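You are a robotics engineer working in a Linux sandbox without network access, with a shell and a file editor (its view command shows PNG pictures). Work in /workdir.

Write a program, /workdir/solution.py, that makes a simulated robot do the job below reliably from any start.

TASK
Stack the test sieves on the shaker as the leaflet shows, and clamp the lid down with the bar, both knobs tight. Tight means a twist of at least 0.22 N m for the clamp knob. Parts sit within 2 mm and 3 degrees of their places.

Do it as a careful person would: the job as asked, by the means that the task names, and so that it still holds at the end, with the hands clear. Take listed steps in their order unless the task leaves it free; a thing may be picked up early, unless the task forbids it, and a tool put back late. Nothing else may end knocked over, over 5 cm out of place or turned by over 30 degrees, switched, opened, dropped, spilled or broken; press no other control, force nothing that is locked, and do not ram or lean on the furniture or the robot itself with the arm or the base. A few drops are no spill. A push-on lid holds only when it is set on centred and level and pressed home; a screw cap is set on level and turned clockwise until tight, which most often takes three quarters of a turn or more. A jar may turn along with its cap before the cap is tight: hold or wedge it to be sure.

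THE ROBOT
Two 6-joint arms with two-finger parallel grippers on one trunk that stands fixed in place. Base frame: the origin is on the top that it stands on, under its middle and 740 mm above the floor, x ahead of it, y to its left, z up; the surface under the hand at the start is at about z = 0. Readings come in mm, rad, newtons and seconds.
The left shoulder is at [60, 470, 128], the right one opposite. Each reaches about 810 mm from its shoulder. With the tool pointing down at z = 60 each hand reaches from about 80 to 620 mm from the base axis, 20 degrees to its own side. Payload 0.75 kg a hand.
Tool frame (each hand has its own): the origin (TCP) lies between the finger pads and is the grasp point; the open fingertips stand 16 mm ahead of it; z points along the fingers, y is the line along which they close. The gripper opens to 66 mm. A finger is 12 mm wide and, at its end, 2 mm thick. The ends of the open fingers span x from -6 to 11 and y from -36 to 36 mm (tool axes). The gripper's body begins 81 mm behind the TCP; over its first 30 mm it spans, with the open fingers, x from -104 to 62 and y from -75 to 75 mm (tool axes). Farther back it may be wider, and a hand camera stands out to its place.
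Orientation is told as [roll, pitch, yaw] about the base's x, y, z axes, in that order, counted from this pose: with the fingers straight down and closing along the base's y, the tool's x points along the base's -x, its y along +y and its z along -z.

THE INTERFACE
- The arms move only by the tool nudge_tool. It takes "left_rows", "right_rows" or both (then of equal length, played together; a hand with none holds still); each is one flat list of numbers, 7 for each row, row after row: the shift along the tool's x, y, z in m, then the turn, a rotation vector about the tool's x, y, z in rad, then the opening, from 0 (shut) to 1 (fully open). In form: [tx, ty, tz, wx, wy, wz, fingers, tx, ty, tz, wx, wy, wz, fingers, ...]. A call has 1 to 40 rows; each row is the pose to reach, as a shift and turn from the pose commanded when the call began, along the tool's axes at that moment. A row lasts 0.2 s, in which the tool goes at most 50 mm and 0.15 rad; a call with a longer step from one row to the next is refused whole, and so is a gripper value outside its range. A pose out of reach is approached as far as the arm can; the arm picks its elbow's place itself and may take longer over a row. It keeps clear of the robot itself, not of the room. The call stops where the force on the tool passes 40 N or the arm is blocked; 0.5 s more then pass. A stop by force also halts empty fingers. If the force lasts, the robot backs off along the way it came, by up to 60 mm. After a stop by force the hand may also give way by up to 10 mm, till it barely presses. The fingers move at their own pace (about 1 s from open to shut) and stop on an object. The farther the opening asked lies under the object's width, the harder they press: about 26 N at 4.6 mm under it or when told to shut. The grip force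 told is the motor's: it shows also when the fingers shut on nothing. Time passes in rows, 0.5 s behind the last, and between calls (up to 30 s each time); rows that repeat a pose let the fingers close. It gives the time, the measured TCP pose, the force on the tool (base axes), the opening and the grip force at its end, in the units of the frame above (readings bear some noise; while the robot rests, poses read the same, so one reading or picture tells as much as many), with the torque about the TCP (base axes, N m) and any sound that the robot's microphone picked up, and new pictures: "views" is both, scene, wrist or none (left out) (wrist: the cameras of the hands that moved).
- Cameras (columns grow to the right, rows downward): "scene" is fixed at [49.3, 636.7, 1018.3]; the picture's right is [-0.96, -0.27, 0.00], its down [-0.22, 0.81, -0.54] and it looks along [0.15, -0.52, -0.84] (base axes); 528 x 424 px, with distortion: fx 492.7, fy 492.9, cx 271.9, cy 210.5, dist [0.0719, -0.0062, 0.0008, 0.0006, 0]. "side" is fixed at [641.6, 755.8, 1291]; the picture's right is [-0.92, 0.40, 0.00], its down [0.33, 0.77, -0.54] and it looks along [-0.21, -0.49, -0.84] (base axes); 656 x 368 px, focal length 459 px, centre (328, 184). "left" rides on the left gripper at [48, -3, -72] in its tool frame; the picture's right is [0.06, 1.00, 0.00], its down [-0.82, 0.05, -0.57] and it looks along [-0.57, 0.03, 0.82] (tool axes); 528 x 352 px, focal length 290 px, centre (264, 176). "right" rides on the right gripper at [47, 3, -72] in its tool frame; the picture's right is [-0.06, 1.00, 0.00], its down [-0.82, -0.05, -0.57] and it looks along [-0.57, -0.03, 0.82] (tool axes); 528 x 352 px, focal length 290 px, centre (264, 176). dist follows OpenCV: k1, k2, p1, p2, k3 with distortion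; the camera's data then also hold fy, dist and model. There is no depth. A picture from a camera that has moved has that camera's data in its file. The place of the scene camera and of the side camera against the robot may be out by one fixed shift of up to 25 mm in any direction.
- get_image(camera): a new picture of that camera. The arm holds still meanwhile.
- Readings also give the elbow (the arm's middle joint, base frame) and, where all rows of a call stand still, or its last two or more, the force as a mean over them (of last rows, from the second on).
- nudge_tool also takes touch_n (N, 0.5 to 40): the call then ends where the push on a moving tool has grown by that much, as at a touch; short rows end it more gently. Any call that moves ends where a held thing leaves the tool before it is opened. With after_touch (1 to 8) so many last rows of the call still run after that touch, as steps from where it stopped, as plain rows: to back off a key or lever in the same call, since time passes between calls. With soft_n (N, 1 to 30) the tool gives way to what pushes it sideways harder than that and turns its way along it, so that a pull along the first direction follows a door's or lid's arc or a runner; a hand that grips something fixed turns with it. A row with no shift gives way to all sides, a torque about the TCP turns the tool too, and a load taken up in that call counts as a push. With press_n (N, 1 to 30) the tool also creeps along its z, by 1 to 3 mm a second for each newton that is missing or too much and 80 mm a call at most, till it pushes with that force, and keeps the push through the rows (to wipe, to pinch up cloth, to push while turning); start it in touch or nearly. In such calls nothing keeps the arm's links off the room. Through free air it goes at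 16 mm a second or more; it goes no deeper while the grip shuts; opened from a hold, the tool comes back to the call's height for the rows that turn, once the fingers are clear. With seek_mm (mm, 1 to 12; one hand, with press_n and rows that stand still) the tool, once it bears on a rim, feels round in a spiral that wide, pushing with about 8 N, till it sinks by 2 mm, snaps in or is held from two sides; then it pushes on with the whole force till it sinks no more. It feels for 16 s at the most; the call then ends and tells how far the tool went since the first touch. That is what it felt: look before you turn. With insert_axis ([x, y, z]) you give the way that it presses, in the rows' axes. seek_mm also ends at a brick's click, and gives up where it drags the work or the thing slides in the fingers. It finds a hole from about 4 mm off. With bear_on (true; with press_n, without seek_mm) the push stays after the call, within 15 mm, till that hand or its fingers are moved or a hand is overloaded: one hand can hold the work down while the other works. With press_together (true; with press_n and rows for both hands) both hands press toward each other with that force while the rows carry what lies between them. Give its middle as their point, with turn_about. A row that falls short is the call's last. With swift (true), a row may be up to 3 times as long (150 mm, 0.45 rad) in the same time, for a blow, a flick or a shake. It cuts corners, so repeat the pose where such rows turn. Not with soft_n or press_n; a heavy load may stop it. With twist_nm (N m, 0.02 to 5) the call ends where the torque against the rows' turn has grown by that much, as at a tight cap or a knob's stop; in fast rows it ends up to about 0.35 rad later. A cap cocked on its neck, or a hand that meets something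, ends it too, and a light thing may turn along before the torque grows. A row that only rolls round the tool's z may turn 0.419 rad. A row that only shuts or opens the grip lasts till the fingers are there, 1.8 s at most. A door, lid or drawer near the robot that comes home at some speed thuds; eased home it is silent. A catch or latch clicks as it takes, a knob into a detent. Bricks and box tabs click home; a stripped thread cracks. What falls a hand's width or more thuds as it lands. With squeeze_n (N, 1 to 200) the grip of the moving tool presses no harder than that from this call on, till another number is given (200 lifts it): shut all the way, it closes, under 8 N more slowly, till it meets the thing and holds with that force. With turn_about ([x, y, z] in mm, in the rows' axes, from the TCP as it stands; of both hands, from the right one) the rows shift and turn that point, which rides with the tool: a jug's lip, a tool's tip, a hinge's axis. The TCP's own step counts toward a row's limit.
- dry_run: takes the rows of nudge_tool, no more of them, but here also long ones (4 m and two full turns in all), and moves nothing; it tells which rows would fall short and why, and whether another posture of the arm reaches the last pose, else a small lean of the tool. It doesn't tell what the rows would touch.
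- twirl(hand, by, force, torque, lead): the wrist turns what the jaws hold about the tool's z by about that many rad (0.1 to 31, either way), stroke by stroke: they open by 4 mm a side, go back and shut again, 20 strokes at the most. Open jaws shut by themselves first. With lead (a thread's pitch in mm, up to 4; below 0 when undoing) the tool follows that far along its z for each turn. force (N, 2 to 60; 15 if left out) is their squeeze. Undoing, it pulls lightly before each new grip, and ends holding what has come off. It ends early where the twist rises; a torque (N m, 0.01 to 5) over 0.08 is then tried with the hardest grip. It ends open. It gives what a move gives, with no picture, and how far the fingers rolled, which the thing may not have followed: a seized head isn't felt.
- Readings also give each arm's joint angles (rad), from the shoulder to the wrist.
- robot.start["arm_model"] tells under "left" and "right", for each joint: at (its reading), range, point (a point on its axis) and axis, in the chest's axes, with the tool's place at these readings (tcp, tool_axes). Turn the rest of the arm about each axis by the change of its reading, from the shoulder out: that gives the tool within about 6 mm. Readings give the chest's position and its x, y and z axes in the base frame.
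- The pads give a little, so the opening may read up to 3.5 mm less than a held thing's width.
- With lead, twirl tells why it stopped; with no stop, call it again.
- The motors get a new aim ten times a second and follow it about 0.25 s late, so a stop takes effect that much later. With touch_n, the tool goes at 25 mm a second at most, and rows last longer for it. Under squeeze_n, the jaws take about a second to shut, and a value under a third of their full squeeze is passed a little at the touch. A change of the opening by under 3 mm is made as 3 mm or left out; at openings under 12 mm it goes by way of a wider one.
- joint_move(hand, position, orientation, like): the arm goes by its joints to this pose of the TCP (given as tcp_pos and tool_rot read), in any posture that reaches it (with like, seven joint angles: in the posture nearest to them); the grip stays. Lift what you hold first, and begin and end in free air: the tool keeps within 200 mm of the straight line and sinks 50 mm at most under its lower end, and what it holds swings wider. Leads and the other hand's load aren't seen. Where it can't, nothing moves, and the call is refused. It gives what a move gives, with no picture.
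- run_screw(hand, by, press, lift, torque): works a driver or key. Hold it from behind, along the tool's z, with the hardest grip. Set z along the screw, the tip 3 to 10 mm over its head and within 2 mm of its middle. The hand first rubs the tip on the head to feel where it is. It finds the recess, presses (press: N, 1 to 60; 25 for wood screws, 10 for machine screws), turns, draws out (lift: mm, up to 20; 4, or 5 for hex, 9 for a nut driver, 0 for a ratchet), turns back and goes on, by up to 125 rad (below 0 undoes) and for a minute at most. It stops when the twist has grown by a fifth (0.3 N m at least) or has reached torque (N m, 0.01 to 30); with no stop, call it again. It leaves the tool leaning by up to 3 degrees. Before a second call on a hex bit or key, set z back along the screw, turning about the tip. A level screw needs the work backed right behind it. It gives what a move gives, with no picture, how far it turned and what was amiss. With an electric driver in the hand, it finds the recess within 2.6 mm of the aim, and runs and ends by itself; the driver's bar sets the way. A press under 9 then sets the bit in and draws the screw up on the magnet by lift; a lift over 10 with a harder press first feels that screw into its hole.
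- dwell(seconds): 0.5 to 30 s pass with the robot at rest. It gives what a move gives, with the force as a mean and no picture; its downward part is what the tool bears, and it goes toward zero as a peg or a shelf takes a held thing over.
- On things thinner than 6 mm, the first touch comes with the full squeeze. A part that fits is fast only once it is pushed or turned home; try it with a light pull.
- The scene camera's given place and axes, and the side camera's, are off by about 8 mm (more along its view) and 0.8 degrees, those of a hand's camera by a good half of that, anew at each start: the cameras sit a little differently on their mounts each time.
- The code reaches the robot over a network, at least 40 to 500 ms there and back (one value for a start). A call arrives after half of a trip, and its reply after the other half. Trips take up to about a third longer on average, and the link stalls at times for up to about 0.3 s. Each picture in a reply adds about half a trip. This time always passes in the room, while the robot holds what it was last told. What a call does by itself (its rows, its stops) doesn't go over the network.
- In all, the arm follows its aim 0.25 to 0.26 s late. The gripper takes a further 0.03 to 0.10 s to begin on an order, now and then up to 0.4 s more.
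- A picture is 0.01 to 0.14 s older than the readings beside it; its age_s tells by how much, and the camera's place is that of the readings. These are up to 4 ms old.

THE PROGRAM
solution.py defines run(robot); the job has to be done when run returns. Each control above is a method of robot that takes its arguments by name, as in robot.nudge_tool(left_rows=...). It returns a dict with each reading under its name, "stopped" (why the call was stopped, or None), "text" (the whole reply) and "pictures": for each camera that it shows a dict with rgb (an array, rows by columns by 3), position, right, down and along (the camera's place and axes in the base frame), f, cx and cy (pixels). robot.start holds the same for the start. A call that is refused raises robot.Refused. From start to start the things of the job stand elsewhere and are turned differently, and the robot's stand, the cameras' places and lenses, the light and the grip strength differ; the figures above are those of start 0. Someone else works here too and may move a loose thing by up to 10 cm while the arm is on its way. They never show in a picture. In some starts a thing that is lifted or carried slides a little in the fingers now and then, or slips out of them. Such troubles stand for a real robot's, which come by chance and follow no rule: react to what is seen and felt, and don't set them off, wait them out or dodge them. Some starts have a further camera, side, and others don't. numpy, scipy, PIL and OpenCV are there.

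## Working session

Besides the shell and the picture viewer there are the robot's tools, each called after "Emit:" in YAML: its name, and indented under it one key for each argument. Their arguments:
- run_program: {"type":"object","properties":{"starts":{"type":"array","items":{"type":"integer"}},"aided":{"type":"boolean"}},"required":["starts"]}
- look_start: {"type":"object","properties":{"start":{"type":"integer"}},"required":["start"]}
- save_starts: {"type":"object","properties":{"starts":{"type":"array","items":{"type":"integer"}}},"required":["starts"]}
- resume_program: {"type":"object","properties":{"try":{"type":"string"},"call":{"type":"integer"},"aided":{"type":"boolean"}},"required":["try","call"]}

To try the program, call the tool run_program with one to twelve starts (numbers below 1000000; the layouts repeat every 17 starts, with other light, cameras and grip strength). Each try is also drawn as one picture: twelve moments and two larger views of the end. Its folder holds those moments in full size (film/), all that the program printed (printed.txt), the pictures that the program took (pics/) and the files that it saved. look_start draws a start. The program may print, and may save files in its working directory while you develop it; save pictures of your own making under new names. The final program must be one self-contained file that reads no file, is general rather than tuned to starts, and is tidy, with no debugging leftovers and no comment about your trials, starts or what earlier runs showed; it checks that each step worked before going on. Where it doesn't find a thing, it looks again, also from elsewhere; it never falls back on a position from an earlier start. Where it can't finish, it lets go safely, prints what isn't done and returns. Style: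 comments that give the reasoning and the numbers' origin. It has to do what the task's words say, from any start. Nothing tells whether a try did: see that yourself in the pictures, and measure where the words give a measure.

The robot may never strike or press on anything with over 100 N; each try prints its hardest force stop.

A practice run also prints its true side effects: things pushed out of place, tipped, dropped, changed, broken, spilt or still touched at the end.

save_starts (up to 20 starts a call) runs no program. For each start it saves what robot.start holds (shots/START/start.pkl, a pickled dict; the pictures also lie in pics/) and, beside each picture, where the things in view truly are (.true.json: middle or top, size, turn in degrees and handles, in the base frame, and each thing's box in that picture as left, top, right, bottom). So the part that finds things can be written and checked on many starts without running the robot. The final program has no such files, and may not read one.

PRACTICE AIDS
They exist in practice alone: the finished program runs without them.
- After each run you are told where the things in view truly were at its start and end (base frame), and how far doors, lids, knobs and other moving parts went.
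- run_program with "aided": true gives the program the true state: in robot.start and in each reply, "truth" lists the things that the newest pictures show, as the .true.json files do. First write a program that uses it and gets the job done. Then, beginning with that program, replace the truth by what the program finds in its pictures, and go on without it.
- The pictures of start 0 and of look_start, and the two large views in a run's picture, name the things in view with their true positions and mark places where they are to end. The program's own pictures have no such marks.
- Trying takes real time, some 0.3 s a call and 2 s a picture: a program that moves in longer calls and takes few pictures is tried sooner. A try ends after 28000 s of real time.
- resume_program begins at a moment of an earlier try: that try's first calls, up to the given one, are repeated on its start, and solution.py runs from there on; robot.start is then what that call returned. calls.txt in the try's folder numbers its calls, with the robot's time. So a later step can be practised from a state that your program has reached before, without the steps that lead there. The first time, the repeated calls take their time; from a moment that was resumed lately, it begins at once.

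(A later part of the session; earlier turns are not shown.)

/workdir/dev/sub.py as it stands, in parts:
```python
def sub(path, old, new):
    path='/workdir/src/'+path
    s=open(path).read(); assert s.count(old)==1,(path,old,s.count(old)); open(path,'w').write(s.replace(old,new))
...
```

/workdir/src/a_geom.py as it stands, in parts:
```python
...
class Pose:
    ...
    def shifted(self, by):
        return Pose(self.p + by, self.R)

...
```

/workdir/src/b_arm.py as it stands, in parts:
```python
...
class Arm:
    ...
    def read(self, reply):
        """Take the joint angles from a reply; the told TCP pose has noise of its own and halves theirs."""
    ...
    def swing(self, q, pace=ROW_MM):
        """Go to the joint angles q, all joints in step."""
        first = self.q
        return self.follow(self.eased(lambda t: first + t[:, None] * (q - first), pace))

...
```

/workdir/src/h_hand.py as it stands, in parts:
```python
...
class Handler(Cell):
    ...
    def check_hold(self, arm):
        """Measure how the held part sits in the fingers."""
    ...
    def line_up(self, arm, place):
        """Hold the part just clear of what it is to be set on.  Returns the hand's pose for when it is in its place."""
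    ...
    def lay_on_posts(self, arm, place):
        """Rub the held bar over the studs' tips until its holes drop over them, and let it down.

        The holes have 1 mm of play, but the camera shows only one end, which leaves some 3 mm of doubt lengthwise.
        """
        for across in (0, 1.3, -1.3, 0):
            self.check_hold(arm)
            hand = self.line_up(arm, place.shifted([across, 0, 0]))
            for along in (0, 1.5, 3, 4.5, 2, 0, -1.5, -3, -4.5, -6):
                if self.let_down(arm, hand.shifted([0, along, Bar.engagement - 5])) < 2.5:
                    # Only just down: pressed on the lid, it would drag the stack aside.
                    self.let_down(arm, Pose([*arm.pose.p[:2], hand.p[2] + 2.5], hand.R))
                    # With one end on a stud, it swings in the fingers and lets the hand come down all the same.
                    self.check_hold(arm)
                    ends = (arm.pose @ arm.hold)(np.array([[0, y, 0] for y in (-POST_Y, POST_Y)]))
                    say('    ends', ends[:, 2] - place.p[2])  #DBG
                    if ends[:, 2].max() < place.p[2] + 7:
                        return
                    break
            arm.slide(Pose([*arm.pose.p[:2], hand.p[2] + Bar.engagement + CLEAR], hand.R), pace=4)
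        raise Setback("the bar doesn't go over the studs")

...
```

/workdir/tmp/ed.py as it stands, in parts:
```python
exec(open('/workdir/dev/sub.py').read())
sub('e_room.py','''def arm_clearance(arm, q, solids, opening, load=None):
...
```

```bash
cd /workdir && cp -r src tmp/src_061 && python - <<'E'
exec(open('/workdir/dev/sub.py').read())
sub('h_hand.py','''        The holes have 1 mm of play, but the camera shows only one end, which leaves some 3 mm of doubt lengthwise.
        """
        for across in (0, 1.3, -1.3, 0):
            self.check_hold(arm)
            hand = self.line_up(arm, place.shifted([across, 0, 0]))
''','''        The holes have 1 mm of play, but the camera shows only one end, which leaves some 3 mm of doubt lengthwise.
        Friction keeps the bar up to 3 mm behind the rubbing, so later rounds begin toward its shorter swing.
        """
        for across, ahead in ((0, 0), (0, 3), (1.3, 1), (-1.3, 1)):
            self.check_hold(arm)
            hand = self.line_up(arm, place.shifted([across, ahead, 0]))
''')
E
./build.py final && cat src/a_geom.py src/b_arm.py | grep -v '#DBG$'
```

```text
final 2246 lines
"""Stack the test sieves on the shaker, lay the bar over the lid and tighten both knobs.

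The motors' readings are some degrees off and the joints are soft, so the work goes by the hand cameras:

1. Each arm sights the empty shaker from several postures and is calibrated on it.  All poses are in its frame.
2. Pictures from above give the loose parts, and a map of what else stands on the bench.
3. Each part is looked at before the grasp, in the fingers, and after it is let go.  What has been moved, has
   slipped or sits cocked is found again and taken anew.  What no arm can bring in one go stops over on the bench.
4. A stack that leans is drawn upright by the lid, the bar is laid on, and the knobs are tightened by feel.
5. A last look shows whether the lid is still in its place.  If it isn't, the clamp is undone and made anew.

Lengths are in mm and angles in rad unless they say otherwise.
"""

from functools import cached_property, partial
from itertools import islice

import cv2
import numpy as np
from scipy.optimize import least_squares
from scipy.sparse.csgraph import dijkstra
from scipy.spatial.transform import Rotation

# ---------------------------------------------------------------- poses

UP = np.array([0.0, 0.0, 1.0])
FINGERS_DOWN = np.diag([-1.0, 1.0, -1.0])  # the tool's axes at roll = pitch = yaw = 0


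class Failure(Exception):
    """A step did not work; the text says which."""


class Setback(Failure):
    """A failure after which it is worth beginning the step anew."""


def turn(axis, angle):
    """Rotation matrices about x (0), y (1) or z (2), for one angle or an array of them."""
    angle = np.asarray(angle, float)
    i, j = (axis + 1) % 3, (axis + 2) % 3
    m = np.zeros(angle.shape + (3, 3))
    m[..., axis, axis] = 1.0
    m[..., i, i] = m[..., j, j] = np.cos(angle)
    m[..., j, i] = np.sin(angle)
    m[..., i, j] = -np.sin(angle)
    return m


def from_rotvec(w):
    return Rotation.from_rotvec(w).as_matrix()


def to_rotvec(m):
    return Rotation.from_matrix(m).as_rotvec()


def unit(v):
    return v / (np.linalg.norm(v, axis=-1, keepdims=True) + 1e-12)


def bell(offsets, width):
    """A bell curve over the level part of offsets (n, 3), 1 at its top."""
    return np.exp(-0.5 * (offsets[:, :2] ** 2).sum(1) / width ** 2)


class Pose:
    """A place p (mm) and axes R (columns), or an array of such."""

    def __init__(self, p=(0, 0, 0), R=np.eye(3)):
        p, R = np.asarray(p, float), np.asarray(R, float)
        shape = np.broadcast_shapes(p.shape[:-1], R.shape[:-2])
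        self.p, self.R = np.broadcast_to(p, shape + (3,)), np.broadcast_to(R, shape + (3, 3))

    def __matmul__(self, other):
        return Pose(self.p + np.einsum("...ij,...j->...i", self.R, other.p), self.R @ other.R)

    def __getitem__(self, index):
        return Pose(self.p[index], self.R[index])

    def __call__(self, points):
        """Points (n, 3) of this frame, in the outer one."""
        return self.p[..., None, :] + points @ np.swapaxes(self.R, -1, -2)

    def inverse(self):
        back = np.swapaxes(self.R, -1, -2)
        return Pose(-np.einsum("...ij,...j->...i", back, self.p), back)

    def shifted(self, by):
        return Pose(self.p + by, self.R)

    def moved(self, twist):
        """Shifted by twist[:3] and turned in place by twist[3:], both in outer axes."""
        return Pose(self.p + twist[:3], from_rotvec(twist[3:]) @ self.R)

    def minus(self, other):
        """The twist that takes other to this pose."""
        return np.concatenate([self.p - other.p, to_rotvec(self.R @ np.swapaxes(other.R, -1, -2))], -1)

    def lean(self):
        """Degrees between its z and the vertical."""
        return np.degrees(np.arccos(min(1.0, abs(self.R[2, 2]))))

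    def yaw(self):
        return np.arctan2(self.R[1, 0], self.R[0, 0])


def joined(arrays):
    """One array of poses from several."""
    return Pose(np.vstack([poses.p for poses in arrays]), np.vstack([poses.R for poses in arrays]))


def yawed(angle):
    return Pose(R=turn(2, angle))


def hand_axes(yaw, pitch=0.0, roll=0.0):
    """Axes of a hand that points down; a negative pitch swings the fingers the way its camera looks."""
    return turn(2, yaw) @ turn(1, pitch) @ turn(0, roll) @ FINGERS_DOWN


# ---------------------------------------------------------------- the arms

FULL_OPENING = 66.0
JOINTS = [0, 1, 3, 4, 5, 6]  # the third of the seven told angles is always 0
PITCHES = [1, 2, 4]  # of the six that are left
WAIST_LIMIT, ELBOW_LIMIT = 1.33, 2.58  # beyond these the controller holds the arm off the robot's body
HOME = np.array([0.0, -0.335, 1.585, 0.0, 1.9, 0.0])  # straight ahead of its shoulder, the TCP 326 mm up
# Fitted to aims and readings, each joint's degrees, and its degrees more per metre of overhang.
DROOP = np.radians([[0, 0.23, -0.19, 0, 0, 0], [0, -3.35, -0.6, 0, 0, 0]])  # aim minus reading, friction apart
DEAD_BAND = np.radians([[0.14, 0.24, 0.42, 0.12, 0.16, 0.13], [0, 1.8, 0, 0, 0, 0]])  # friction, to either side
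ROW_MM, ROW_RAD = 30.0, 0.11  # top pace: leaves room under a row's limits for the dead-band jumps

# An arm's calibration: joint zeros (6), the hand camera's error (6), the base's pose in the
# shaker's frame (6), and the give of shoulder, elbow and wrist per metre of overhang (3).
ZERO, MOUNT, BASE, GIVE = slice(0, 6), slice(6, 12), slice(12, 18), slice(18, 21)
# Spread of each before any picture, after the robot's description.  The waist's zero is the
# same thing as a turn of the base, and the base's x, y and yaw are wholly open.
CALIBRATION_SPREAD = np.array([1e-4, 0.015, 0.015, 0.08, 0.03, 0.08, 4, 4, 4, 0.007, 0.007, 0.007,
                               300, 300, 1.5, 0.003, 0.003, 0.5, 0.01, 0.01, 0.01])


class Chain:
    """Nominal kinematics of one arm, sized from robot.start["arm_model"]."""

    def __init__(self, start, name):
        model = start["arm_model"][name]
        points, axes = np.array(model["point"]), np.array(model["axis"])
        self.sign = np.sign(axes[0, 2])  # the left arm's waist and roll joints count the other way
        self.shoulder = points[1] + start["chest position"]
        self.upper = np.linalg.norm(points[3] - points[1])
        self.fore = np.linalg.norm(points[5] - points[3])
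        self.hand = np.linalg.norm(model["tcp"] - points[5])
        reach = points[3] - points[1]
        waist = self.sign * model["at"][0]
        # The upper arm is cranked: at a reading of 0 it already leans forward by this much.
        self.crank = np.arctan2(reach[0] * np.cos(waist) + reach[1] * np.sin(waist), reach[2]) - model["at"][1]
        self.low, self.high = np.array(model["range"])[JOINTS].T
        self.high[[0, 2]] = WAIST_LIMIT, ELBOW_LIMIT

    def links(self, q):
        """Elbow, wrist and tool pose for joint angles (..., 6)."""
        s = self.sign
        R = turn(2, s * q[..., 0]) @ turn(1, q[..., 1] + self.crank)
        elbow = self.shoulder + self.upper * R[..., 2]
        R = R @ turn(1, q[..., 2] - self.crank)
        wrist = elbow + self.fore * R[..., 2]
        R = R @ turn(2, s * q[..., 3]) @ turn(1, q[..., 4])
        return elbow, wrist, Pose(wrist + self.hand * R[..., 2], R @ turn(2, s * q[..., 5]))

    def forward(self, q):
        return self.links(q)[2]

    def inverse(self, pose):
        """Elbow-up joint angles for a pose or an array of them; NaN where it is too far."""
        s = self.sign
        w = pose.p - self.hand * pose.R[..., 2] - self.shoulder
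        waist, out = np.arctan2(w[..., 1], w[..., 0]), np.hypot(w[..., 0], w[..., 1])
        cos = (out ** 2 + w[..., 2] ** 2 - self.upper ** 2 - self.fore ** 2) / (2 * self.upper * self.fore)
        bend = np.arccos(np.where(np.abs(cos) < 1, cos, np.nan))
        lean = np.arctan2(out, w[..., 2]) - np.arctan2(self.fore * np.sin(bend), self.upper + self.fore * np.cos(bend))
        m = np.swapaxes(turn(2, waist) @ turn(1, lean + bend), -1, -2) @ pose.R
        return np.stack([s * waist, lean - self.crank, bend + self.crank, s * np.arctan2(m[..., 1, 2], m[..., 0, 2]),
                         np.arccos(np.clip(m[..., 2, 2], -1, 1)), s * np.arctan2(m[..., 2, 1], -m[..., 2, 0])], -1)

    def jacobian(self, q):
        return self.forward(q + 1e-5 * np.eye(6)).minus(self.forward(q)).T / 1e-5

    def overhang(self, q):
        """How far (m) the tool stands out from each joint that bears weight: shoulder, elbow and wrist."""
        pitch = np.cumsum(q[..., PITCHES], -1) + [self.crank, 0, 0]
        return np.cumsum((np.sin(pitch) * [0.3, 0.3, 0.12])[..., ::-1], -1)[..., ::-1] @ np.eye(6)[PITCHES]

    def slack(self, q):
        """How far (rad) the nearest joint is from its end, a straight elbow counting as one."""
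        ends = np.minimum(q - self.low, self.high - q).min(-1)
        return np.nan_to_num(np.minimum(ends, (q[..., 2] - self.crank) / 3), nan=-1.0)


class Arm:
    """One arm: where it truly is, given its calibration, and how to get it somewhere exactly.

    Joint angles q are always the motors'; poses are true ones, in the shaker's frame.
    """

    def __init__(self, robot, name):
        self.robot, self.name = robot, name
        self.chain = Chain(robot.start, name)
        self.calibration = np.zeros(21)
        self.sightings = []  # pictures of the shaker that the calibration rests on
        self.bench_colour = BENCH_GREEN  # as this hand's camera shows it
        self.read(robot.start)
        self.mount = self.told_pose(robot.start).inverse() @ told_camera(robot.start["pictures"][name])
        self.opening = FULL_OPENING
        self.bias = np.zeros(6)  # added to the aims, for what the joints have lately missed
        self.aim = self.aim_for(self.q)  # the joint angles that stand commanded
        self.shunned = []  # postures that it lately failed to get to, or to work from
        self.held, self.hold = None, None  # the Part in the fingers, and its pose in the tool's frame

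    # -- where it is

    def told_pose(self, reply):
        return Pose(reply[self.name + "_tcp_pos"], hand_axes(*reply[self.name + "_tool_rot"][::-1]))

    def read(self, reply):
        """Take the joint angles from a reply; the told TCP pose has noise of its own and halves theirs."""
        q = np.array(reply[self.name + "_joint angles"])[JOINTS]
        weight = np.array([5.0] * 3 + [1300.0] * 3)  # 0.2 mm and 0.75 mrad of noise
        system = np.vstack([self.chain.jacobian(q) * weight[:, None], 1400 * np.eye(6)])
        gap = self.told_pose(reply).minus(self.chain.forward(q)) * weight
        self.q = q + np.linalg.lstsq(system, np.r_[gap, np.zeros(6)], rcond=None)[0]
        self.width = reply[self.name + "_width"]
        self.reply = reply

    def joint_error(self, q, calibration):
        """True minus read joint angles."""
        return calibration[ZERO] + calibration[GIVE] @ np.eye(6)[PITCHES] * self.chain.overhang(q)

    def base(self, calibration=None):
        return Pose().moved((self.calibration if calibration is None else calibration)[BASE])

    def pose_at(self, q, calibration=None):
        calibration = self.calibration if calibration is None else calibration
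        return self.base(calibration) @ self.chain.forward(q + self.joint_error(q, calibration))

    def camera_in_hand(self, calibration=None):
        return self.mount.moved((self.calibration if calibration is None else calibration)[MOUNT])

    def angles_for(self, pose):
        true = self.chain.inverse(self.base().inverse() @ pose)
        return true - self.joint_error(true - self.calibration[ZERO], self.calibration)

    @property
    def pose(self):
        return self.pose_at(self.q)

    @property
    def shoulder(self):
        return self.base()(self.chain.shoulder[None])[0]

    def shuns(self, q):
        """Which of the joint angles (..., 6) are much like a posture that has lately failed."""
        return (np.abs(q[..., None, :] - np.reshape(self.shunned, (-1, 6))).max(-1) < 0.25).any(-1)

    # -- moving

    def send(self, aims, **options):
        """Command the joint aims one after the other.  Returns why they were cut short, or None."""
        aims = np.vstack([self.aim, aims])
        poses = self.chain.forward(aims)
        steps = poses[1:].minus(poses[:-1])
        # A row may go 50 mm and 0.15 rad: split what is longer.
        pieces = 1 + np.maximum(np.linalg.norm(steps[:, :3], axis=1) / 42, np.linalg.norm(steps[:, 3:], axis=1) / 0.135)
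        aims = np.vstack([np.linspace(a, b, int(n) + 1)[1:] for a, b, n in zip(aims, aims[1:], pieces)])
        while len(aims):
            poses = self.chain.forward(self.aim).inverse() @ self.chain.forward(aims)
            turns = Rotation.from_matrix(poses.R)
            # A call's turns must stay under half a circle, or they would run the other way round.
            count = min(40, int(np.argmax(np.r_[turns.magnitude() > 2.8, True])))
            rows = np.c_[poses.p / 1000, turns.as_rotvec(), np.full(len(aims), self.opening / FULL_OPENING)]
            try:
                reply = self.robot.nudge_tool(**{self.name + "_rows": rows[:count].ravel().tolist()}, **options)
            except self.robot.Refused as refusal:
                return "refused: %s" % refusal
            self.read(reply)
            self.aim, aims = aims[count - 1], aims[count:]
            trouble = reply["stopped"] or next((reply[key] for key in reply if "out of reach" in key), None)
            if trouble:  # after a stop, the controller aims at where the arm is, give or take 2 degrees
                self.aim, self.bias = self.q.copy(), np.zeros(6)
            if self.held and not self.opening and ("left the tool" in str(trouble) or not self.grips(self.held)):
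                part, self.held = self.held, None
                part.lose(self.pose @ self.hold, askew=True)
                raise Setback("the %s slipped out of the fingers" % part.name)
            if trouble:
                return trouble
        return None

    def grips(self, part):
        """Whether the shut fingers stand as far apart as the part is thick, give or take what the pads yield."""
        return max(0.7, part.thickness - 6) < self.width < part.thickness + 4

    def aim_for(self, q, way=0):
        """What has to be commanded for the joints to get to q, each moving this way (-1 to 1)."""
        weights = np.array([np.ones(6), self.chain.overhang(q)])
        return q + self.bias + (weights * (DROOP + way * DEAD_BAND)).sum(0)

    def follow(self, path, rest=2, learn=True, **options):
        """Run through the joint angles of path, each joint aimed one dead band ahead of its motion.

        With learn, the way is through free air, so that what is missed at its end is droop or friction.
        """
        if np.isnan(path).any():
            return "out of reach"
        aims, last, way, idle = [], self.q, np.zeros(6), np.zeros(6)
        for q in [*path] + [path[-1]] * (rest + 1):
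            # Kept aimed ahead for long, a joint would creep on; aimed at the middle of its band, it stands.
            idle = (idle + 1) * (np.abs(q - last) < np.radians(0.005))
            way = np.clip(way + (q - last) / np.radians(0.2), -1, 1) * (idle <= rest)
            aims.append(self.aim_for(q, way))
            last = q
        trouble = self.send(np.array(aims), **options)
        if learn and not trouble:
            self.bias += 0.4 * np.clip(last - self.q, -0.02, 0.02)
            # Rows are relative, so a bias that lasts means that something else stands commanded than was thought.
            self.aim, self.bias = self.aim - 0.25 * self.bias, 0.75 * self.bias
        return trouble

    def eased(self, angles_along, pace):
        """Joint angles, one set a row, along a curve over 0..1: gentle at both ends, at most pace mm a row."""
        poses = self.chain.forward(angles_along(np.linspace(0, 1, 13)))
        steps = poses[1:].minus(poses[:-1])
        rows = 12 * max(np.linalg.norm(steps[:, :3], axis=1).max() / pace,
                        np.linalg.norm(steps[:, 3:], axis=1).max() / ROW_RAD)
        speed = np.ones(int(np.ceil(rows)) + 2)
        speed[0] = speed[-1] = 0.35
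        speed[1] = speed[-2] = 0.7
        return angles_along(np.cumsum(speed) / speed.sum())

    def swing(self, q, pace=ROW_MM):
        """Go to the joint angles q, all joints in step."""
        first = self.q
        return self.follow(self.eased(lambda t: first + t[:, None] * (q - first), pace))

    def slide(self, pose, pace=10.0, **options):
        """Go to the pose in a straight line."""
        first = self.pose
        twist = pose.minus(first)

        def along(t):
            q = self.angles_for(Pose(first.p + t[:, None] * twist[:3], from_rotvec(t[:, None] * twist[3:]) @ first.R))
            # A stretched arm may start just outside what the model reaches: go by the joints there.
            return np.where(np.isnan(q), self.q + t[:, None] * (self.angles_for(pose) - self.q), q)

        if self.chain.slack(self.angles_for(pose)) <= 0:
            return "out of reach"
        return self.follow(self.eased(along, pace), **options)

    def settle(self, pose, within=0.5, tries=6, pace=10.0):
        """Slide to the pose and correct until it is met.  True if it is.

        Height gets three times the tolerance: it is the coarsest axis, and contact ends a descent anyway.
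        """
        for _ in range(tries):
            if self.slide(pose, pace):
                return False
            miss = self.pose.minus(pose)
            if max(np.hypot(*miss[:2]), abs(miss[2]) / 3, 50 * np.linalg.norm(miss[3:])) < within:
                return True
        return False

    def grip(self, opening, **options):
        """Set the fingers' opening (mm); a row that does only that lasts until they are there."""
        self.opening = opening
        return self.send(np.array([self.aim] * 3), **options)

    def look(self):
        return View(self, self.robot.get_image(camera=self.name)["pictures"][self.name])


def told_camera(picture):
    axes = np.array([picture["right"], picture["down"], picture["along"]]).T
    return Pose(picture["position"], Rotation.from_matrix(axes).as_matrix())
```

```bash
cd /workdir && cat src/c_view.py src/d_shaker.py | grep -v '#DBG$'
```

```text
# ---------------------------------------------------------------- pictures

# What an edge is known by: any step; a darker inside; a darker or less green one, which no
# shadow has; or the inside's paint.
ANY, DARK, BLACK, COLOUR = range(4)
BENCH_GREEN = np.array([135.0, 150.0, 132.0])  # the bench's colour where the shaker's plate looks grey
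# Corners of one finger in tool axes, y counted from its pad outward; carved from pictures by the other hand.
FINGER_HULL = np.array([[x, y, z] for z, ends, thick in ((16, (-3.5, 8), (0, 2)), (-25, (-15, 17), (1.5, 17)),
                                                    (-50, (-25, 25), (4, 25))) for x in ends for y in thick])


def sample(image, uv):
    """Bilinear values of an image at pixel places (rows, columns, 2)."""
    uv = uv.astype(np.float32)
    return cv2.remap(image, uv[..., 0], uv[..., 1], cv2.INTER_LINEAR, borderMode=cv2.BORDER_REPLICATE)


def disc(size):
    return cv2.getStructuringElement(cv2.MORPH_ELLIPSE, (size, size))


def ramp(value, zero, one):
    return np.clip((value - zero) / (one - zero), 0, 1)


class Tones:
    """How much (0 to 1) each pixel of a colour-balanced picture looks like bare bench, black, or metal and paper."""

    def __init__(self, image):
        self.chroma = self.chroma_of(image)
        self.saturation, value = np.abs(self.chroma), image.mean(2) / BENCH_GREEN.mean()
        self.dark = ramp(value, 0.62, 0.42) * ramp(self.saturation, 0.45, 0.3)
        # Grey lies 0.13 from the bench's faint green, which takes a little smoothing to tell from grain.
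        smooth = cv2.GaussianBlur(image, (0, 0), 1.0)
        off_green = np.abs(self.chroma_of(smooth) - self.chroma_of(BENCH_GREEN))
        # However deep a shadow, the bench in it keeps 13 % more green than blue; the black parts have less than blue.
        self.green = ramp((smooth[..., 1] + 5) / (smooth[..., 2] + 5), 0.96, 1.1)
        # Black plastic that mirrors a lamp turns grey, up to two thirds as light as the bench.
        self.black = np.maximum(self.dark, ramp(value, 0.85, 0.68) * ramp(self.saturation, 0.2, 0.1) * (1 - self.green))
        self.bare = ramp(off_green, 0.1, 0.06) * ramp(value, 0.4, 0.55) * ramp(value, 1.45, 1.3)
        self.pale = (1 - self.bare) * ramp(value, 0.48, 0.68) * ramp(self.saturation, 0.35, 0.25)

    @staticmethod
    def chroma_of(rgb):
        """Hue as the angle and saturation as the size of a complex number; the 15 calms black pixels."""
        r, g, b = np.moveaxis(rgb, -1, 0)
        return (r - g + 0.577j * (r + g - 2 * b)) / ((r + g + b) / 3 + 15)

    def hued(self, hue, saturation):
        """How much each pixel looks like paint of this hue (degrees) and saturation, even if blurred or shaded."""
        off = np.abs(np.angle(self.chroma * np.exp(-1j * np.radians(hue)), deg=True))
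        # Strong paints keep their hue within 3 degrees; weak ones are pulled about by what they blur into.
        slack = 9 / saturation ** 1.5
        strong = ramp(self.saturation, 0.38 * saturation, 0.7 * saturation)
        return (ramp(off, 1.3 * slack, 0.7 * slack) * strong).astype(np.float32)


class View:
    """A picture from a hand's camera, placed by that arm's present calibration."""

    def __init__(self, arm, picture):
        self.arm, self.q, self.width = arm, arm.q.copy(), arm.width
        self.image = cv2.GaussianBlur(np.asarray(picture["rgb"], np.float32), (0, 0), 0.7)
        self.f = picture["f"]
        self.centre = np.array([picture["cx"], picture["cy"]]) - 0.5  # pixel centres lie on whole numbers
        self.free, self.overheads = self.beside_fingers(), {}

    @property
    def camera(self):
        return self.arm.pose_at(self.q) @ self.arm.camera_in_hand()

    def pixels(self, points, camera=None):
        camera = camera or self.camera
        local = (points - camera.p) @ camera.R
        return np.where(local[..., 2:] > 5, local[..., :2] / np.maximum(local[..., 2:], 5) * self.f + self.centre, -1e4)

    def rays(self, uv):
        return unit(np.concatenate([(uv - self.centre) / self.f, np.ones(uv.shape[:-1] + (1,))], -1) @ self.camera.R.T)

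    def on_plane(self, uv, height):
        eye, rays = self.camera.p, self.rays(uv)
        return eye + rays * ((height - eye[2]) / np.minimum(rays[..., 2], -1e-3))[..., None]

    def beside_fingers(self):
        """1 where the picture shows the room and not the fingers."""
        free = np.ones(self.image.shape[:2], np.uint8)
        free[[0, 1, -2, -1]] = free[:, [0, 1, -2, -1]] = 0
        for side in (-1, 1):
            corners = self.pixels((FINGER_HULL + [0, self.width / 2, 0]) * [1, side, 1], self.arm.camera_in_hand())
            cv2.fillConvexPoly(free, cv2.convexHull(np.int32(corners[corners[:, 0] > -1e4])), 0)
        # Until the camera's seat is calibrated, the outline may be some 4 mm off.
        return cv2.erode(free, np.ones((9, 9) if len(self.arm.sightings) > 3 else (25, 25), np.uint8))

    @cached_property
    def tones(self):
        return Tones(self.image * (BENCH_GREEN / self.arm.bench_colour).astype(np.float32))

    def overhead(self, level):
        if level not in self.overheads:
            self.overheads[level] = Overhead(self, level)
        return self.overheads[level]

    def sees(self, uv):
        at = np.clip(np.rint(uv).astype(int), 0, np.array(self.free.shape[::-1]) - 1)
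        return self.free[at[..., 1], at[..., 0]] > 0

    def mean_at(self, tone, points, unseen=0.0):
        """The mean of a tone over those of the points that the picture shows, if it shows a third of them."""
        uv = self.pixels(points)
        seen = self.sees(uv)
        return float(sample(tone, uv[None])[0, seen].mean()) if seen.mean() > 0.33 else unseen

    def edges_near(self, uv, normals, cues, reach, likeness):
        """Along each normal, the offset (pixels) and strength of the best edge of the wanted sort."""
        offsets = np.arange(-reach - 2, reach + 2.01, 0.5)
        line = uv[:, None] + offsets[:, None] * normals[:, None]
        across = (normals[:, ::-1] * [-1, 1])[:, None]
        profile = sum(sample(self.image, line + k * across) for k in (-1, 0, 1)) / 3
        step = profile[:, 4:-2] - profile[:, 2:-4]
        strength = np.linalg.norm(step, axis=2)
        darker = (cues == DARK) | (cues == BLACK)
        strength[darker] = step[darker].sum(2) / np.sqrt(3)
        black = cues == BLACK
        if black.any():
            green, at, out = sample(self.tones.green, line[black]), line[black, 3:-3], normals[black, None]
            strength[black] *= 1 - 0.95 * sample(self.tones.green, at - 3 * out)
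            # Against a deep shadow, only the colour changes.
            strength[black] += 12 * (green[:, 6:] - green[:, :-6]).clip(0) * sample(self.tones.dark, at + 1.5 * out)
        if likeness is not None:
            like = sample(likeness, line)
            strength[cues == COLOUR] *= np.clip(1.5 * (like[:, :-6] - like[:, 6:]), 0, 1)[cues == COLOUR]
        offsets = offsets[3:-3]
        mid = strength[:, 1:-1]
        peaks = mid * (mid >= strength[:, :-2]) * (mid >= strength[:, 2:])
        # The root keeps a strong edge farther off from outbidding a fair one close by.
        best = (np.sqrt(np.maximum(peaks, 0)) * np.exp(-0.5 * (offsets[1:-1] / reach) ** 2)).argmax(1)
        rows = np.arange(len(uv))
        a, b, c = (strength[rows, best + k] for k in range(3))
        vertex = np.clip(0.25 * (a - c) / np.minimum(a - 2 * b + c, -1e-6), -0.25, 0.25)  # of a parabola through them
        return offsets[best + 1] + vertex, peaks[rows, best]


class Edges:
    """Points on a thing's edges in its own frame: place, direction, the way out of the thing, and cue."""

    def __init__(self, *runs):
        runs = [run for run in runs if len(run[0])]
        self.points, self.along, self.out = (
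            np.vstack([np.broadcast_to(np.asarray(run[k], float), run[0].shape) for run in runs]) for k in range(3))
        self.cues = np.concatenate([np.full(len(run[0]), run[3]) for run in runs])
        self.first_run = len(runs[0][0])


class Fit:
    """A shape's pose as found in a picture, and how well the picture bears it out."""

    def __init__(self, pose, information, matched, visible, total, score):
        self.pose, self.information, self.matched, self.score = pose, information, matched, score
        self.share, self.in_view = matched / max(visible, 1), visible / total


def best_of(fits):
    return max(fits, key=lambda fit: fit.score)


def fit_shape(view, shape, guess, spread, reaches=(6, 4, 3, 2), likeness=None, start=None):
    """Move a shape from its guessed pose until its edges lie on the picture's.

    shape(eye) gives the Edges seen from a place in the shape's frame; spread is the guess's
    uncertainty (3 shifts, 3 turns, or a covariance); each pass looks for edges within the next of reaches (pixels).
    """
    camera, pose = view.camera, start or guess
    prior = np.linalg.inv(np.diag(np.square(spread)) if np.ndim(spread) == 1 else spread)
    for reach in reaches:
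        edges = shape(pose.inverse()(camera.p[None])[0])
        points = pose(edges.points)
        uv = view.pixels(points, camera)
        normals = unit(view.pixels(points + 0.1 * edges.along @ pose.R.T, camera) - uv)[:, ::-1] * [1, -1]
        outward = view.pixels(points + 0.1 * edges.out @ pose.R.T, camera) - uv
        normals *= np.where((normals * outward).sum(1) < 0, -1, 1)[:, None]
        seen = view.sees(uv)
        if seen.sum() < 8:
            return Fit(guess, np.zeros((6, 6)), 0, 0, 1, 0.0)
        uv, normals, own = uv[seen], normals[seen], edges.points[seen]
        offset, strength = view.edges_near(uv, normals, edges.cues[seen], reach, likeness)
        found = uv + offset[:, None] * normals
        trust = np.clip((strength - 2.5) / 6, 0, 1)  # steps under 2.5 grey levels are the camera's grain
        for _ in range(4):
            points = pose(own)
            local = (points - camera.p) @ camera.R
            miss = ((local[:, :2] / local[:, 2:] * view.f + view.centre - found) * normals).sum(1)
            slope = np.c_[normals, -(normals * local[:, :2]).sum(1) / local[:, 2]] * view.f / local[:, 2:] @ camera.R.T
            jacobian = np.c_[slope, np.cross(points - pose.p, slope)]
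            # Cauchy weights.  Neighbouring points err alike, so each counts as 1 px, not its true 0.3.
            weight = trust / (1 + (miss / (0.25 * reach)) ** 2)
            information = jacobian.T @ (jacobian * weight[:, None])
            pose = pose.moved(-np.linalg.solve(information + prior,
                                               jacobian.T @ (weight * miss) + prior @ pose.minus(guess)))
    score = (trust * np.exp(-0.5 * (miss / 0.6) ** 2)).sum()
    return Fit(pose, information, int(((np.abs(miss) < 1) & (trust > 0.3)).sum()), len(miss), len(seen), score)


def circle(radius, height, count=72, centre=(0, 0)):
    """Points, tangents and outward directions round a level circle."""
    angle = np.linspace(0, 2 * np.pi, count, endpoint=False) + 0.02
    out = np.c_[np.cos(angle), np.sin(angle), np.zeros(count)]
    return out * radius + [*centre, height], np.cross(UP, out), out


def drum_outline(eye, radius, low, high, cue, count=72, centre=(0, 0)):
    """The outline of an upright drum: its foot where the wall faces the eye, its top elsewhere."""
    points, along, out = circle(radius, high, count, centre)
    points[out @ (eye - [*centre, 0]) > radius, 2] = low
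    return points, along, out, cue


def bore_outline(eye, radius, low, high, cue, count=72):
    """The outline of the floor seen down an upright bore."""
    points, along, out = circle(radius, high, count)
    points[out @ eye < radius, 2] = low
    # Keep what is seen through both ends of the bore.
    keep = np.ones(count, bool)
    for height in (low, high):
        through = eye + (points - eye) * ((height - eye[2]) / (points[:, 2] - eye[2]))[:, None]
        keep &= np.hypot(through[:, 0], through[:, 1]) < radius + 0.05
    return points[keep], along[keep], -out[keep], cue


# ---------------------------------------------------------------- the shaker
# Its sizes (mm) are from a fit to hand-camera pictures from all sides.  Its frame, in which
# all the work is planned, lies on the bench under the ring's middle, y along the posts.

PLATE_Z, PLATE_HALF = 42.0, (55.0, 94.0)
RING_OUTER, RING_INNER, RING_TOP = 44.5, 37.2, 48.3
POST_Y, POST_RADIUS, POST_SHOULDER = 78.0, 6.9, 208.0
STUD_RADIUS, STUD_TOP = 3.8, 228.0
BODY_HALF = (72.0, 112.0)


def shaker_edges(eye, posts=True, more=()):
    """The empty shaker's edges, and any more runs of edges, as far as no post hides them from the eye."""
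    runs = [drum_outline(eye, RING_OUTER, PLATE_Z, RING_TOP, DARK, 60),
            bore_outline(eye, RING_INNER, PLATE_Z, RING_TOP, DARK, 60), *more]
    span = np.linspace(-0.92, 0.92, 18)[:, None]
    for side in (-1, 1):
        for axis in (0, 1):
            out, along = side * np.eye(3)[axis], np.eye(3)[1 - axis]
            points = out * PLATE_HALF[axis] + span * along * PLATE_HALF[1 - axis] + PLATE_Z * UP
            # Where the plate's flank shows, it is darker than the top and has a second edge at its foot.
            flank = out @ eye > PLATE_HALF[axis]
            runs.append((points, along, -out, DARK) if flank else (points, along, out, ANY))
        foot = np.array([0, side * POST_Y, 0])
        toward = (eye - foot) * [1, 1, 0]
        distance = np.linalg.norm(toward)
        if not posts or distance < 20:
            continue
        toward /= distance
        across = np.cross(UP, toward)
        for radius, heights in ((POST_RADIUS, np.linspace(PLATE_Z + 20, POST_SHOULDER - 5, 20)),
                                (STUD_RADIUS, np.linspace(POST_SHOULDER + 8, STUD_TOP - 3, 3))):
            for edge in (-1, 1):
                out = toward * radius / distance + edge * across * np.sqrt(1 - (radius / distance) ** 2)
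                runs.append((foot + radius * out + heights[:, None] * UP, UP, out, ANY))
    edges = Edges(*runs)
    hidden = np.any([behind_column(eye, edges.points, (0, y), POST_RADIUS + 1.5, STUD_TOP + 3)
                     for y in (-POST_Y, POST_Y)], 0)
    return Edges(*((edges.points[keep], edges.along[keep], edges.out[keep], cue)
                   for cue in (ANY, DARK) for keep in [~hidden & (edges.cues == cue)]))


def behind_column(eye, points, centre, radius, top):
    """Which of the points an upright column hides from the eye; points on the column itself are left out."""
    start, ray = points[:, :2] - centre, eye - points
    a, b = (ray[:, :2] ** 2).sum(1) + 1e-9, (ray[:, :2] * start).sum(1)
    c = (start ** 2).sum(1) - radius ** 2
    entry = (-b - np.sqrt(np.maximum(b * b - a * c, 0))) / a
    return (b * b > a * c) & (entry > 0) & (entry < 1) & (points[:, 2] + entry * ray[:, 2] < top)


def ring_candidates(view, middle, half, count):
    """Pixels where a black ring may lie on a bright plate, within half (mm) of middle; the best first."""
    cell = 2.0
    grid = flat_grid(middle, half, cell, RING_TOP - 2)
    uv = view.pixels(grid)
    seen = view.sees(uv).astype(np.float32)
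    brightest = sample(view.image.max(2), uv)
    darkest = sample(view.image.min(2), uv)
    # Before calibration the ring's image may be 4 mm out of round, so take the darkest within that.
    ring = disc_mean(cv2.erode(brightest, np.ones((5, 5), np.uint8)), seen, 39 / cell, 43 / cell)
    plate = np.minimum(disc_mean(darkest, seen, 0, 28 / cell), disc_mean(darkest, seen, 50 / cell, 54 / cell))
    score = np.nan_to_num((plate - ring) / (plate + 20), nan=-1)
    return [uv[at] for at in peaks_of(score, 0.25, 30 / cell)[:count]]


def flat_grid(middle, half, cell, height):
    """Points of a level square grid, indexed [x, y]."""
    steps = np.arange(-half, half + 1e-6, cell)
    x, y = np.meshgrid(middle[0] + steps, middle[1] + steps, indexing="ij")
    return np.dstack([x, y, np.full(x.shape, height)])


def masked_mean(image, seen, kernel, least=0.7):
    """The mean of an image under a kernel, over what is seen; NaN where too little is."""
    kernel = kernel.astype(np.float32) / kernel.sum()
    cover = cv2.filter2D(seen, -1, kernel, borderType=cv2.BORDER_CONSTANT)
    total = cv2.filter2D(image * seen, -1, kernel, borderType=cv2.BORDER_CONSTANT)
    return np.where(cover > least, total / np.maximum(cover, 1e-3), np.nan)


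def disc_mean(image, seen, inner, outer, least=0.7):
    steps = np.arange(-int(outer), int(outer) + 1)
    radius = np.hypot(*np.meshgrid(steps, steps))
    return masked_mean(image, seen, (radius >= inner) & (radius <= outer), least)


def peaks_of(score, least, apart):
    """Indices of a map's highest places that score at least least and lie apart; the best first."""
    score, found = score.copy(), []
    rows, columns = np.indices(score.shape)
    while score.max() >= least:
        at = np.unravel_index(score.argmax(), score.shape)
        found.append(at)
        score[np.hypot(rows - at[0], columns - at[1]) < apart] = -np.inf
    return found


def find_shaker(view, half, yaws):
    """The shaker's pose in a picture whose camera may be placed some degrees wrong, or None."""
    eye, best = view.camera.p, None
    spread = [40, 40, 15, 0.08, 0.08, 0.15]
    for uv in ring_candidates(view, (0, 0), half, 3):
        ring = view.on_plane(uv, RING_TOP - 2)
        # The ring fixes the place; the plate then gives the yaw, and the posts the lean.
        flat = best_of(fit_shape(view, lambda e: shaker_edges(e, posts=False), Pose(ring * [1, 1, 0], turn(2, yaw)),
                                 spread, (9, 7, 5, 3, 2)) for yaw in yaws)
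        if flat.share < 0.5:
            continue
        pivot = flat.pose(np.array([[0, 0, PLATE_Z]]))[0]
        sideways = unit(np.cross(UP, pivot - eye))
        for lean in np.radians([[0, 0], [2, 0], [-2, 0], [0, 2], [0, -2]]):
            R = from_rotvec(lean[0] * sideways + lean[1] * np.cross(sideways, UP)) @ flat.pose.R
            start = Pose(pivot - PLATE_Z * R[:, 2], R)
            fit = fit_shape(view, shaker_edges, flat.pose, spread, (5, 4, 3, 2, 2), start=start)
            if best is None or fit.score > best.score:
                best = fit
    return best if best and best.share > 0.65 and best.matched > 120 else None


class Sighting:
    """The shaker's pose relative to a hand's camera in one picture, with its weight."""

    def __init__(self, view, fit):
        self.view = view
        self.take(fit)

    def take(self, fit):
        camera = self.view.camera
        self.in_camera = camera.inverse() @ fit.pose
        # Held against close-ups, fits from this far off come out 0.3 % too near.
        self.in_camera = self.in_camera.shifted(0.003 * self.in_camera.p)
        # The readings' own noise (0.2 mm, 0.7 mrad at the camera) adds to the fit's.
        lever = np.eye(6)
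        lever[:3, 3:] = np.cross(fit.pose.p - camera.p, np.eye(3))
        noise = lever @ np.diag([0.2] * 3 + [0.0007] * 3) ** 2 @ lever.T
        vague = np.diag([1e-4] * 3 + [1.0] * 3)
        covariance = np.linalg.inv(fit.information + vague) + noise
        # Kept in the shaker's own axes, so that it outlasts changes of the calibration.
        axes = np.kron(np.eye(2), fit.pose.R)
        self.whiten = np.linalg.inv(np.linalg.cholesky(axes.T @ covariance @ axes))


def recalibrate(arm, passes=1):
    """Fit the arm's calibration so that all its sightings put the shaker at the origin.

    Between passes each picture is fitted anew from where the others place it, which gets it off wrong edges.
    """
    q = np.array([s.view.q for s in arm.sightings])
    centre = np.zeros(21)
    centre[BASE] = arm.calibration[BASE] * [1, 1, 0, 0, 0, 1]
    for index in range(passes):
        if index:
            for s in arm.sightings:
                s.take(fit_shape(s.view, shaker_edges, Pose(), [5, 5, 5, 0.02, 0.02, 0.02], (3, 2, 1.5)))
        seen = Pose([s.in_camera.p for s in arm.sightings], [s.in_camera.R for s in arm.sightings])
        whiten = np.array([s.whiten for s in arm.sightings])

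        def misfit(calibration):
            shaker = arm.pose_at(q, calibration) @ arm.camera_in_hand(calibration) @ seen
            each = np.einsum("nij,nj->ni", whiten, shaker.minus(Pose()))
            # A picture that disagrees with the rest by over 4 sigma counts for less and less.
            size = (each ** 2).sum(1, keepdims=True) / 16 + 1e-9
            return np.r_[(each * np.sqrt(np.log1p(size) / size)).ravel(), (calibration - centre) / CALIBRATION_SPREAD]

        scale = np.minimum(CALIBRATION_SPREAD, 10)
        arm.calibration = least_squares(misfit, arm.calibration, x_scale=scale, max_nfev=40).x
```

```bash
cd /workdir && grep -n "DBG\|say(\|note(\|checkpoint\|traceback\|JOB\b\|open(\|tw(" solution.py; awk 'length>120' solution.py | wc -l; python -m pyflakes solution.py 2>&1 | head; md5sum solution.py; cp solution.py tmp/final_a.py
```

```text
0
python3.13: No module named pyflakes
b7f51dc2c57a615d88a92fa27d9bf8fc  solution.py
```

Emit:
run_program:
  starts: [112,113,114,115,116,117]

```text
start 112: the program ran to its end; ended at 1946 s after 728 calls; force stops 0; side effects: none; picture: runs/062_start112/film.png
truly, at the start (base frame, mm): sieve pan middle [308.0, -83.0, 14.0], turned 84.0 degrees; test sieve middle [164.0, 41.0, 14.0], turned 145.0 degrees; test sieve middle [89.0, -103.0, 14.0], turned 103.0 degrees; test sieve middle [345.0, 356.0, 14.0], turned -179.0 degrees; test sieve middle [228.0, -219.0, 14.0], turned -82.0 degrees; test sieve middle [331.0, 494.0, 14.0], turned 118.0 degrees; test sieve middle [129.0, 304.0, 14.0], turned 11.0 degrees; sieve lid middle [421.0, -308.0, 13.0], turned 158.0 degrees; clamp bar middle [392.0, -167.0, 15.0], turned -4.0 degrees; clamp knob middle [424.0, 273.0, 10.0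], turned 135.0 degrees; clamp knob middle [46.0, 293.0, 10.0], turned 91.0 degrees; bar rest middle [465.0, -117.0, 7.0], turned -92.0 degrees; leaflet middle [608.0, 65.0, 133.0], turned -91.0 degrees
truly, at the end (base frame, mm): sieve pan middle [328.0, 120.0, 56.0], turned 13.0 degrees; test sieve middle [328.0, 120.0, 76.0], turned 118.0 degrees; test sieve middle [328.0, 119.0, 96.0], turned -4.0 degrees; test sieve middle [328.0, 118.0, 116.0], turned -13.0 degrees; test sieve middle [328.0, 119.0, 136.0], turned -2.0 degrees; test sieve middle [328.0, 118.0, 156.0], turned 136.0 degrees; test sieve middle [328.0, 119.0, 176.0], turned 104.0 degrees; sieve lid middle [327.0, 119.0, 195.0], turned -153.0 degrees; clamp bar middle [327.0, 121.0, 214.0], turned 90.0 degrees; clamp knob middle [328.0, 42.0, 230.0], turned -118.0 degrees; clamp knob middle [328.0, 198.0, 230.0], turned 172.0 degrees; sealed pellet jar middle [638.0, -540.0, 63.0], turned -84.0 degrees; sealed pellet jar middle [658.0, -440.0, 63.0], turned -85.0 degrees
the pan is not where it was; trying again
The sieves are stacked and the lid is clamped.

start 113: the program ran to its end; ended at 1736 s after 633 calls; force stops 0; side effects: none; picture: runs/062_start113/film.png
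truly, at the start (base frame, mm): sieve pan middle [87.0, 139.0, 14.0], turned -158.0 degrees; test sieve middle [160.0, 295.0, 14.0], turned -93.0 degrees; test sieve middle [208.0, -214.0, 14.0], turned -110.0 degrees; test sieve middle [457.0, 518.0, 14.0], turned 122.0 degrees; test sieve middle [222.0, -80.0, 14.0], turned 150.0 degrees; test sieve middle [305.0, 574.0, 14.0], turned -146.0 degrees; test sieve middle [316.0, 319.0, 14.0], turned -80.0 degrees; sieve lid middle [321.0, -214.0, 13.0], turned -85.0 degrees; clamp bar middle [320.0, -337.0, 6.0], turned -24.0 degrees; clamp knob middle [413.0, -4.0, 10.0], turned -143.0 degrees; clamp knob middle [201.0, 409.0, 10.0], turned -128.0 degrees; sealed pellet jar middle [588.0, -540.0, 63.0], turned -84.0 degrees; sealed pellet jar middle [608.0, -440.0, 63.0], turned -85.0 degrees; leaflet middle [611.0, 102.0, 133.0], turned -88.0 degrees
truly, at the end (base frame, mm): sieve pan middle [278.0, 120.0, 56.0], turned -167.0 degrees; test sieve middle [278.0, 120.0, 76.0], turned -12.0 degrees; test sieve middle [277.0, 119.0, 96.0], turned 170.0 degrees; test sieve middle [277.0, 119.0, 116.0], turned -147.0 degrees; test sieve middle [277.0, 120.0, 136.0], turned 50.0 degrees; test sieve middle [277.0, 120.0, 156.0], turned -167.0 degrees; test sieve middle [277.0, 121.0, 176.0], turned -59.0 degrees; sieve lid middle [277.0, 121.0, 195.0], turned 114.0 degrees; clamp bar middle [279.0, 119.0, 214.0], turned -90.0 degrees; clamp knob middle [278.0, 42.0, 230.0], turned -164.0 degrees; clamp knob middle [278.0, 198.0, 230.0], turned -66.0 degrees; sealed pellet jar middle [588.0, -540.0, 63.0], turned -84.0 degrees; sealed pellet jar middle [608.0, -440.0, 63.0], turned -85.0 degrees
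The sieves are stacked and the lid is clamped.

start 114: the program ran to its end; ended at 2175 s after 792 calls; force stops 0; side effects: none; picture: runs/062_start114/film.png
truly, at the start (base frame, mm): sieve pan middle [255.0, -212.0, 14.0], turned 5.0 degrees; test sieve middle [188.0, 159.0, 14.0], turned -146.0 degrees; test sieve middle [190.0, -334.0, 14.0], turned -85.0 degrees; test sieve middle [466.0, 416.0, 14.0], turned 169.0 degrees; test sieve middle [139.0, -15.0, 14.0], turned -27.0 degrees; test sieve middle [264.0, 473.0, 14.0], turned 63.0 degrees; test sieve middle [293.0, 328.0, 14.0], turned 174.0 degrees; sieve lid middle [297.0, -401.0, 13.0], turned -171.0 degrees; clamp bar middle [483.0, -245.0, 20.0], turned -98.0 degrees; clamp knob middle [402.0, 294.0, 10.0], turned -135.0 degrees; clamp knob middle [303.0, 185.0, 10.0], turned -20.0 degrees; bar rest middle [483.0, -245.0, 7.0], turned -98.0 degrees; leaflet middle [643.0, -25.0, 133.0], turned -87.0 degrees
truly, at the end (base frame, mm): sieve pan middle [328.0, 19.0, 56.0], turned 146.0 degrees; test sieve middle [328.0, 19.0, 76.0], turned 12.0 degrees; test sieve middle [328.0, 19.0, 96.0], turned 57.0 degrees; test sieve middle [328.0, 19.0, 116.0], turned -108.0 degrees; test sieve middle [328.0, 19.0, 136.0], turned -176.0 degrees; test sieve middle [327.0, 19.0, 156.0], turned -164.0 degrees; test sieve middle [328.0, 19.0, 176.0], turned -65.0 degrees; sieve lid middle [327.0, 20.0, 195.0], turned 39.0 degrees; clamp bar middle [327.0, 19.0, 214.0], turned -90.0 degrees; clamp knob middle [328.0, 98.0, 230.0], turned -85.0 degrees; clamp knob middle [328.0, -58.0, 230.0], turned 70.0 degrees; bar rest middle [482.0, -245.0, 7.0], turned -98.0 degrees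; sealed pellet jar middle [658.0, -540.0, 63.0], turned -85.0 degrees
the red sieve is not where it was; trying again
the bar is not where it was; trying again
the bar doesn't go over the studs; trying again
The sieves are stacked and the lid is clamped.

start 115: the program ran to its end; ended at 1689 s after 652 calls; force stops 0; side effects: none; picture: runs/062_start115/film.png
truly, at the start (base frame, mm): sieve pan middle [369.0, -100.0, 14.0], turned -85.0 degrees; test sieve middle [185.0, 220.0, 14.0], turned 98.0 degrees; test sieve middle [118.0, -231.0, 14.0], turned -38.0 degrees; test sieve middle [347.0, 420.0, 14.0], turned -78.0 degrees; test sieve middle [259.0, -128.0, 14.0], turned 76.0 degrees; test sieve middle [244.0, 557.0, 14.0], turned -61.0 degrees; test sieve middle [302.0, 288.0, 14.0], turned -96.0 degrees; sieve lid middle [180.0, 21.0, 13.0], turned -107.0 degrees; clamp bar middle [396.0, -304.0, 6.0], turned -133.0 degrees; clamp knob middle [168.0, 131.0, 10.0], turned 25.0 degrees; clamp knob middle [209.0, 372.0, 10.0], turned 81.0 degrees; bar rest middle [463.0, -130.0, 7.0], turned -90.0 degrees; leaflet middle [643.0, 102.0, 133.0], turned -88.0 degrees
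truly, at the end (base frame, mm): sieve pan middle [328.0, 120.0, 56.0], turned 135.0 degrees; test sieve middle [328.0, 119.0, 76.0], turned -69.0 degrees; test sieve middle [328.0, 119.0, 96.0], turned -178.0 degrees; test sieve middle [328.0, 120.0, 116.0], turned 121.0 degrees; test sieve middle [327.0, 120.0, 136.0], turned 7.0 degrees; test sieve middle [327.0, 120.0, 156.0], turned -80.0 degrees; test sieve middle [327.0, 120.0, 176.0], turned 2.0 degrees; sieve lid middle [328.0, 120.0, 195.0], turned -7.0 degrees; clamp bar middle [328.0, 119.0, 214.0], turned 90.0 degrees; clamp knob middle [328.0, 42.0, 230.0], turned 74.0 degrees; clamp knob middle [328.0, 198.0, 230.0], turned 171.0 degrees; sealed pellet jar middle [638.0, -540.0, 63.0], turned -84.0 degrees; sealed pellet jar middle [658.0, -440.0, 63.0], turned -85.0 degrees
the purple sieve is not where it was; trying again
The sieves are stacked and the lid is clamped.

start 116: the program ran to its end; ended at 1753 s after 713 calls; force stops 0; side effects: none; picture: runs/062_start116/film.png
truly, at the start (base frame, mm): sieve pan middle [379.0, -224.0, 14.0], turned -93.0 degrees; test sieve middle [188.0, 160.0, 14.0], turned 155.0 degrees; test sieve middle [144.0, -145.0, 14.0], turned -122.0 degrees; test sieve middle [422.0, 275.0, 14.0], turned -171.0 degrees; test sieve middle [265.0, -160.0, 14.0], turned -98.0 degrees; test sieve middle [263.0, 447.0, 14.0], turned 162.0 degrees; test sieve middle [291.0, 281.0, 14.0], turned -77.0 degrees; sieve lid middle [223.0, -417.0, 13.0], turned 57.0 degrees; clamp bar middle [512.0, -353.0, 6.0], turned 161.0 degrees; clamp knob middle [510.0, 324.0, 10.0], turned -67.0 degrees; clamp knob middle [97.0, 187.0, 10.0], turned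 6.0 degrees; bar rest middle [463.0, -230.0, 7.0], turned -90.0 degrees; leaflet middle [617.0, -35.0, 133.0], turned -92.0 degrees
truly, at the end (base frame, mm): sieve pan middle [328.0, 20.0, 56.0], turned 44.0 degrees; test sieve middle [328.0, 20.0, 76.0], turned 175.0 degrees; test sieve middle [328.0, 20.0, 96.0], turned 69.0 degrees; test sieve middle [328.0, 20.0, 116.0], turned -53.0 degrees; test sieve middle [328.0, 20.0, 136.0], turned -20.0 degrees; test sieve middle [328.0, 20.0, 156.0], turned -127.0 degrees; test sieve middle [328.0, 20.0, 176.0], turned 51.0 degrees; sieve lid middle [328.0, 20.0, 195.0], turned -103.0 degrees; clamp bar middle [329.0, 21.0, 214.0], turned 90.0 degrees; clamp knob middle [328.0, 98.0, 230.0], turned 79.0 degrees; clamp knob middle [328.0, -58.0, 230.0], turned -31.0 degrees; bar rest middle [463.0, -230.0, 7.0], turned -90.0 degrees; sealed pellet jar middle [658.0, -540.0, 63.0], turned -85.0 degrees
the orange sieve slipped out of the fingers; trying again
the orange sieve is not where it was; trying again
The sieves are stacked and the lid is clamped.

start 117: the program ran to its end; ended at 1710 s after 667 calls; force stops 0; side effects: none; picture: runs/062_start117/film.png
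truly, at the start (base frame, mm): sieve pan middle [116.0, -64.0, 14.0], turned 35.0 degrees; test sieve middle [224.0, 177.0, 14.0], turned -44.0 degrees; test sieve middle [113.0, -318.0, 14.0], turned -73.0 degrees; test sieve middle [400.0, 280.0, 14.0], turned -81.0 degrees; test sieve middle [470.0, -67.0, 14.0], turned -92.0 degrees; test sieve middle [178.0, 302.0, 14.0], turned -5.0 degrees; test sieve middle [388.0, 168.0, 14.0], turned -168.0 degrees; sieve lid middle [291.0, -302.0, 13.0], turned -121.0 degrees; clamp bar middle [397.0, -192.0, 6.0], turned 8.0 degrees; clamp knob middle [412.0, 416.0, 10.0], turned 162.0 degrees; clamp knob middle [486.0, 231.0, 10.0], turned -179.0 degrees; bar rest middle [463.0, -280.0, 7.0], turned -90.0 degrees; leaflet middle [652.0, -29.0, 133.0], turned -89.0 degrees
truly, at the end (base frame, mm): sieve pan middle [328.0, -30.0, 56.0], turned 37.0 degrees; test sieve middle [328.0, -30.0, 76.0], turned 145.0 degrees; test sieve middle [327.0, -30.0, 96.0], turned 125.0 degrees; test sieve middle [328.0, -30.0, 116.0], turned 138.0 degrees; test sieve middle [327.0, -30.0, 136.0], turned -173.0 degrees; test sieve middle [327.0, -30.0, 156.0], turned 173.0 degrees; test sieve middle [327.0, -30.0, 176.0], turned -73.0 degrees; sieve lid middle [328.0, -29.0, 195.0], turned 99.0 degrees; clamp bar middle [329.0, -29.0, 214.0], turned -90.0 degrees; clamp knob middle [328.0, 48.0, 230.0], turned -109.0 degrees; clamp knob middle [328.0, -108.0, 230.0], turned -47.0 degrees; bar rest middle [463.0, -280.0, 7.0], turned -90.0 degrees
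the yellow sieve is not where it was; trying again
The sieves are stacked and the lid is clamped.
```

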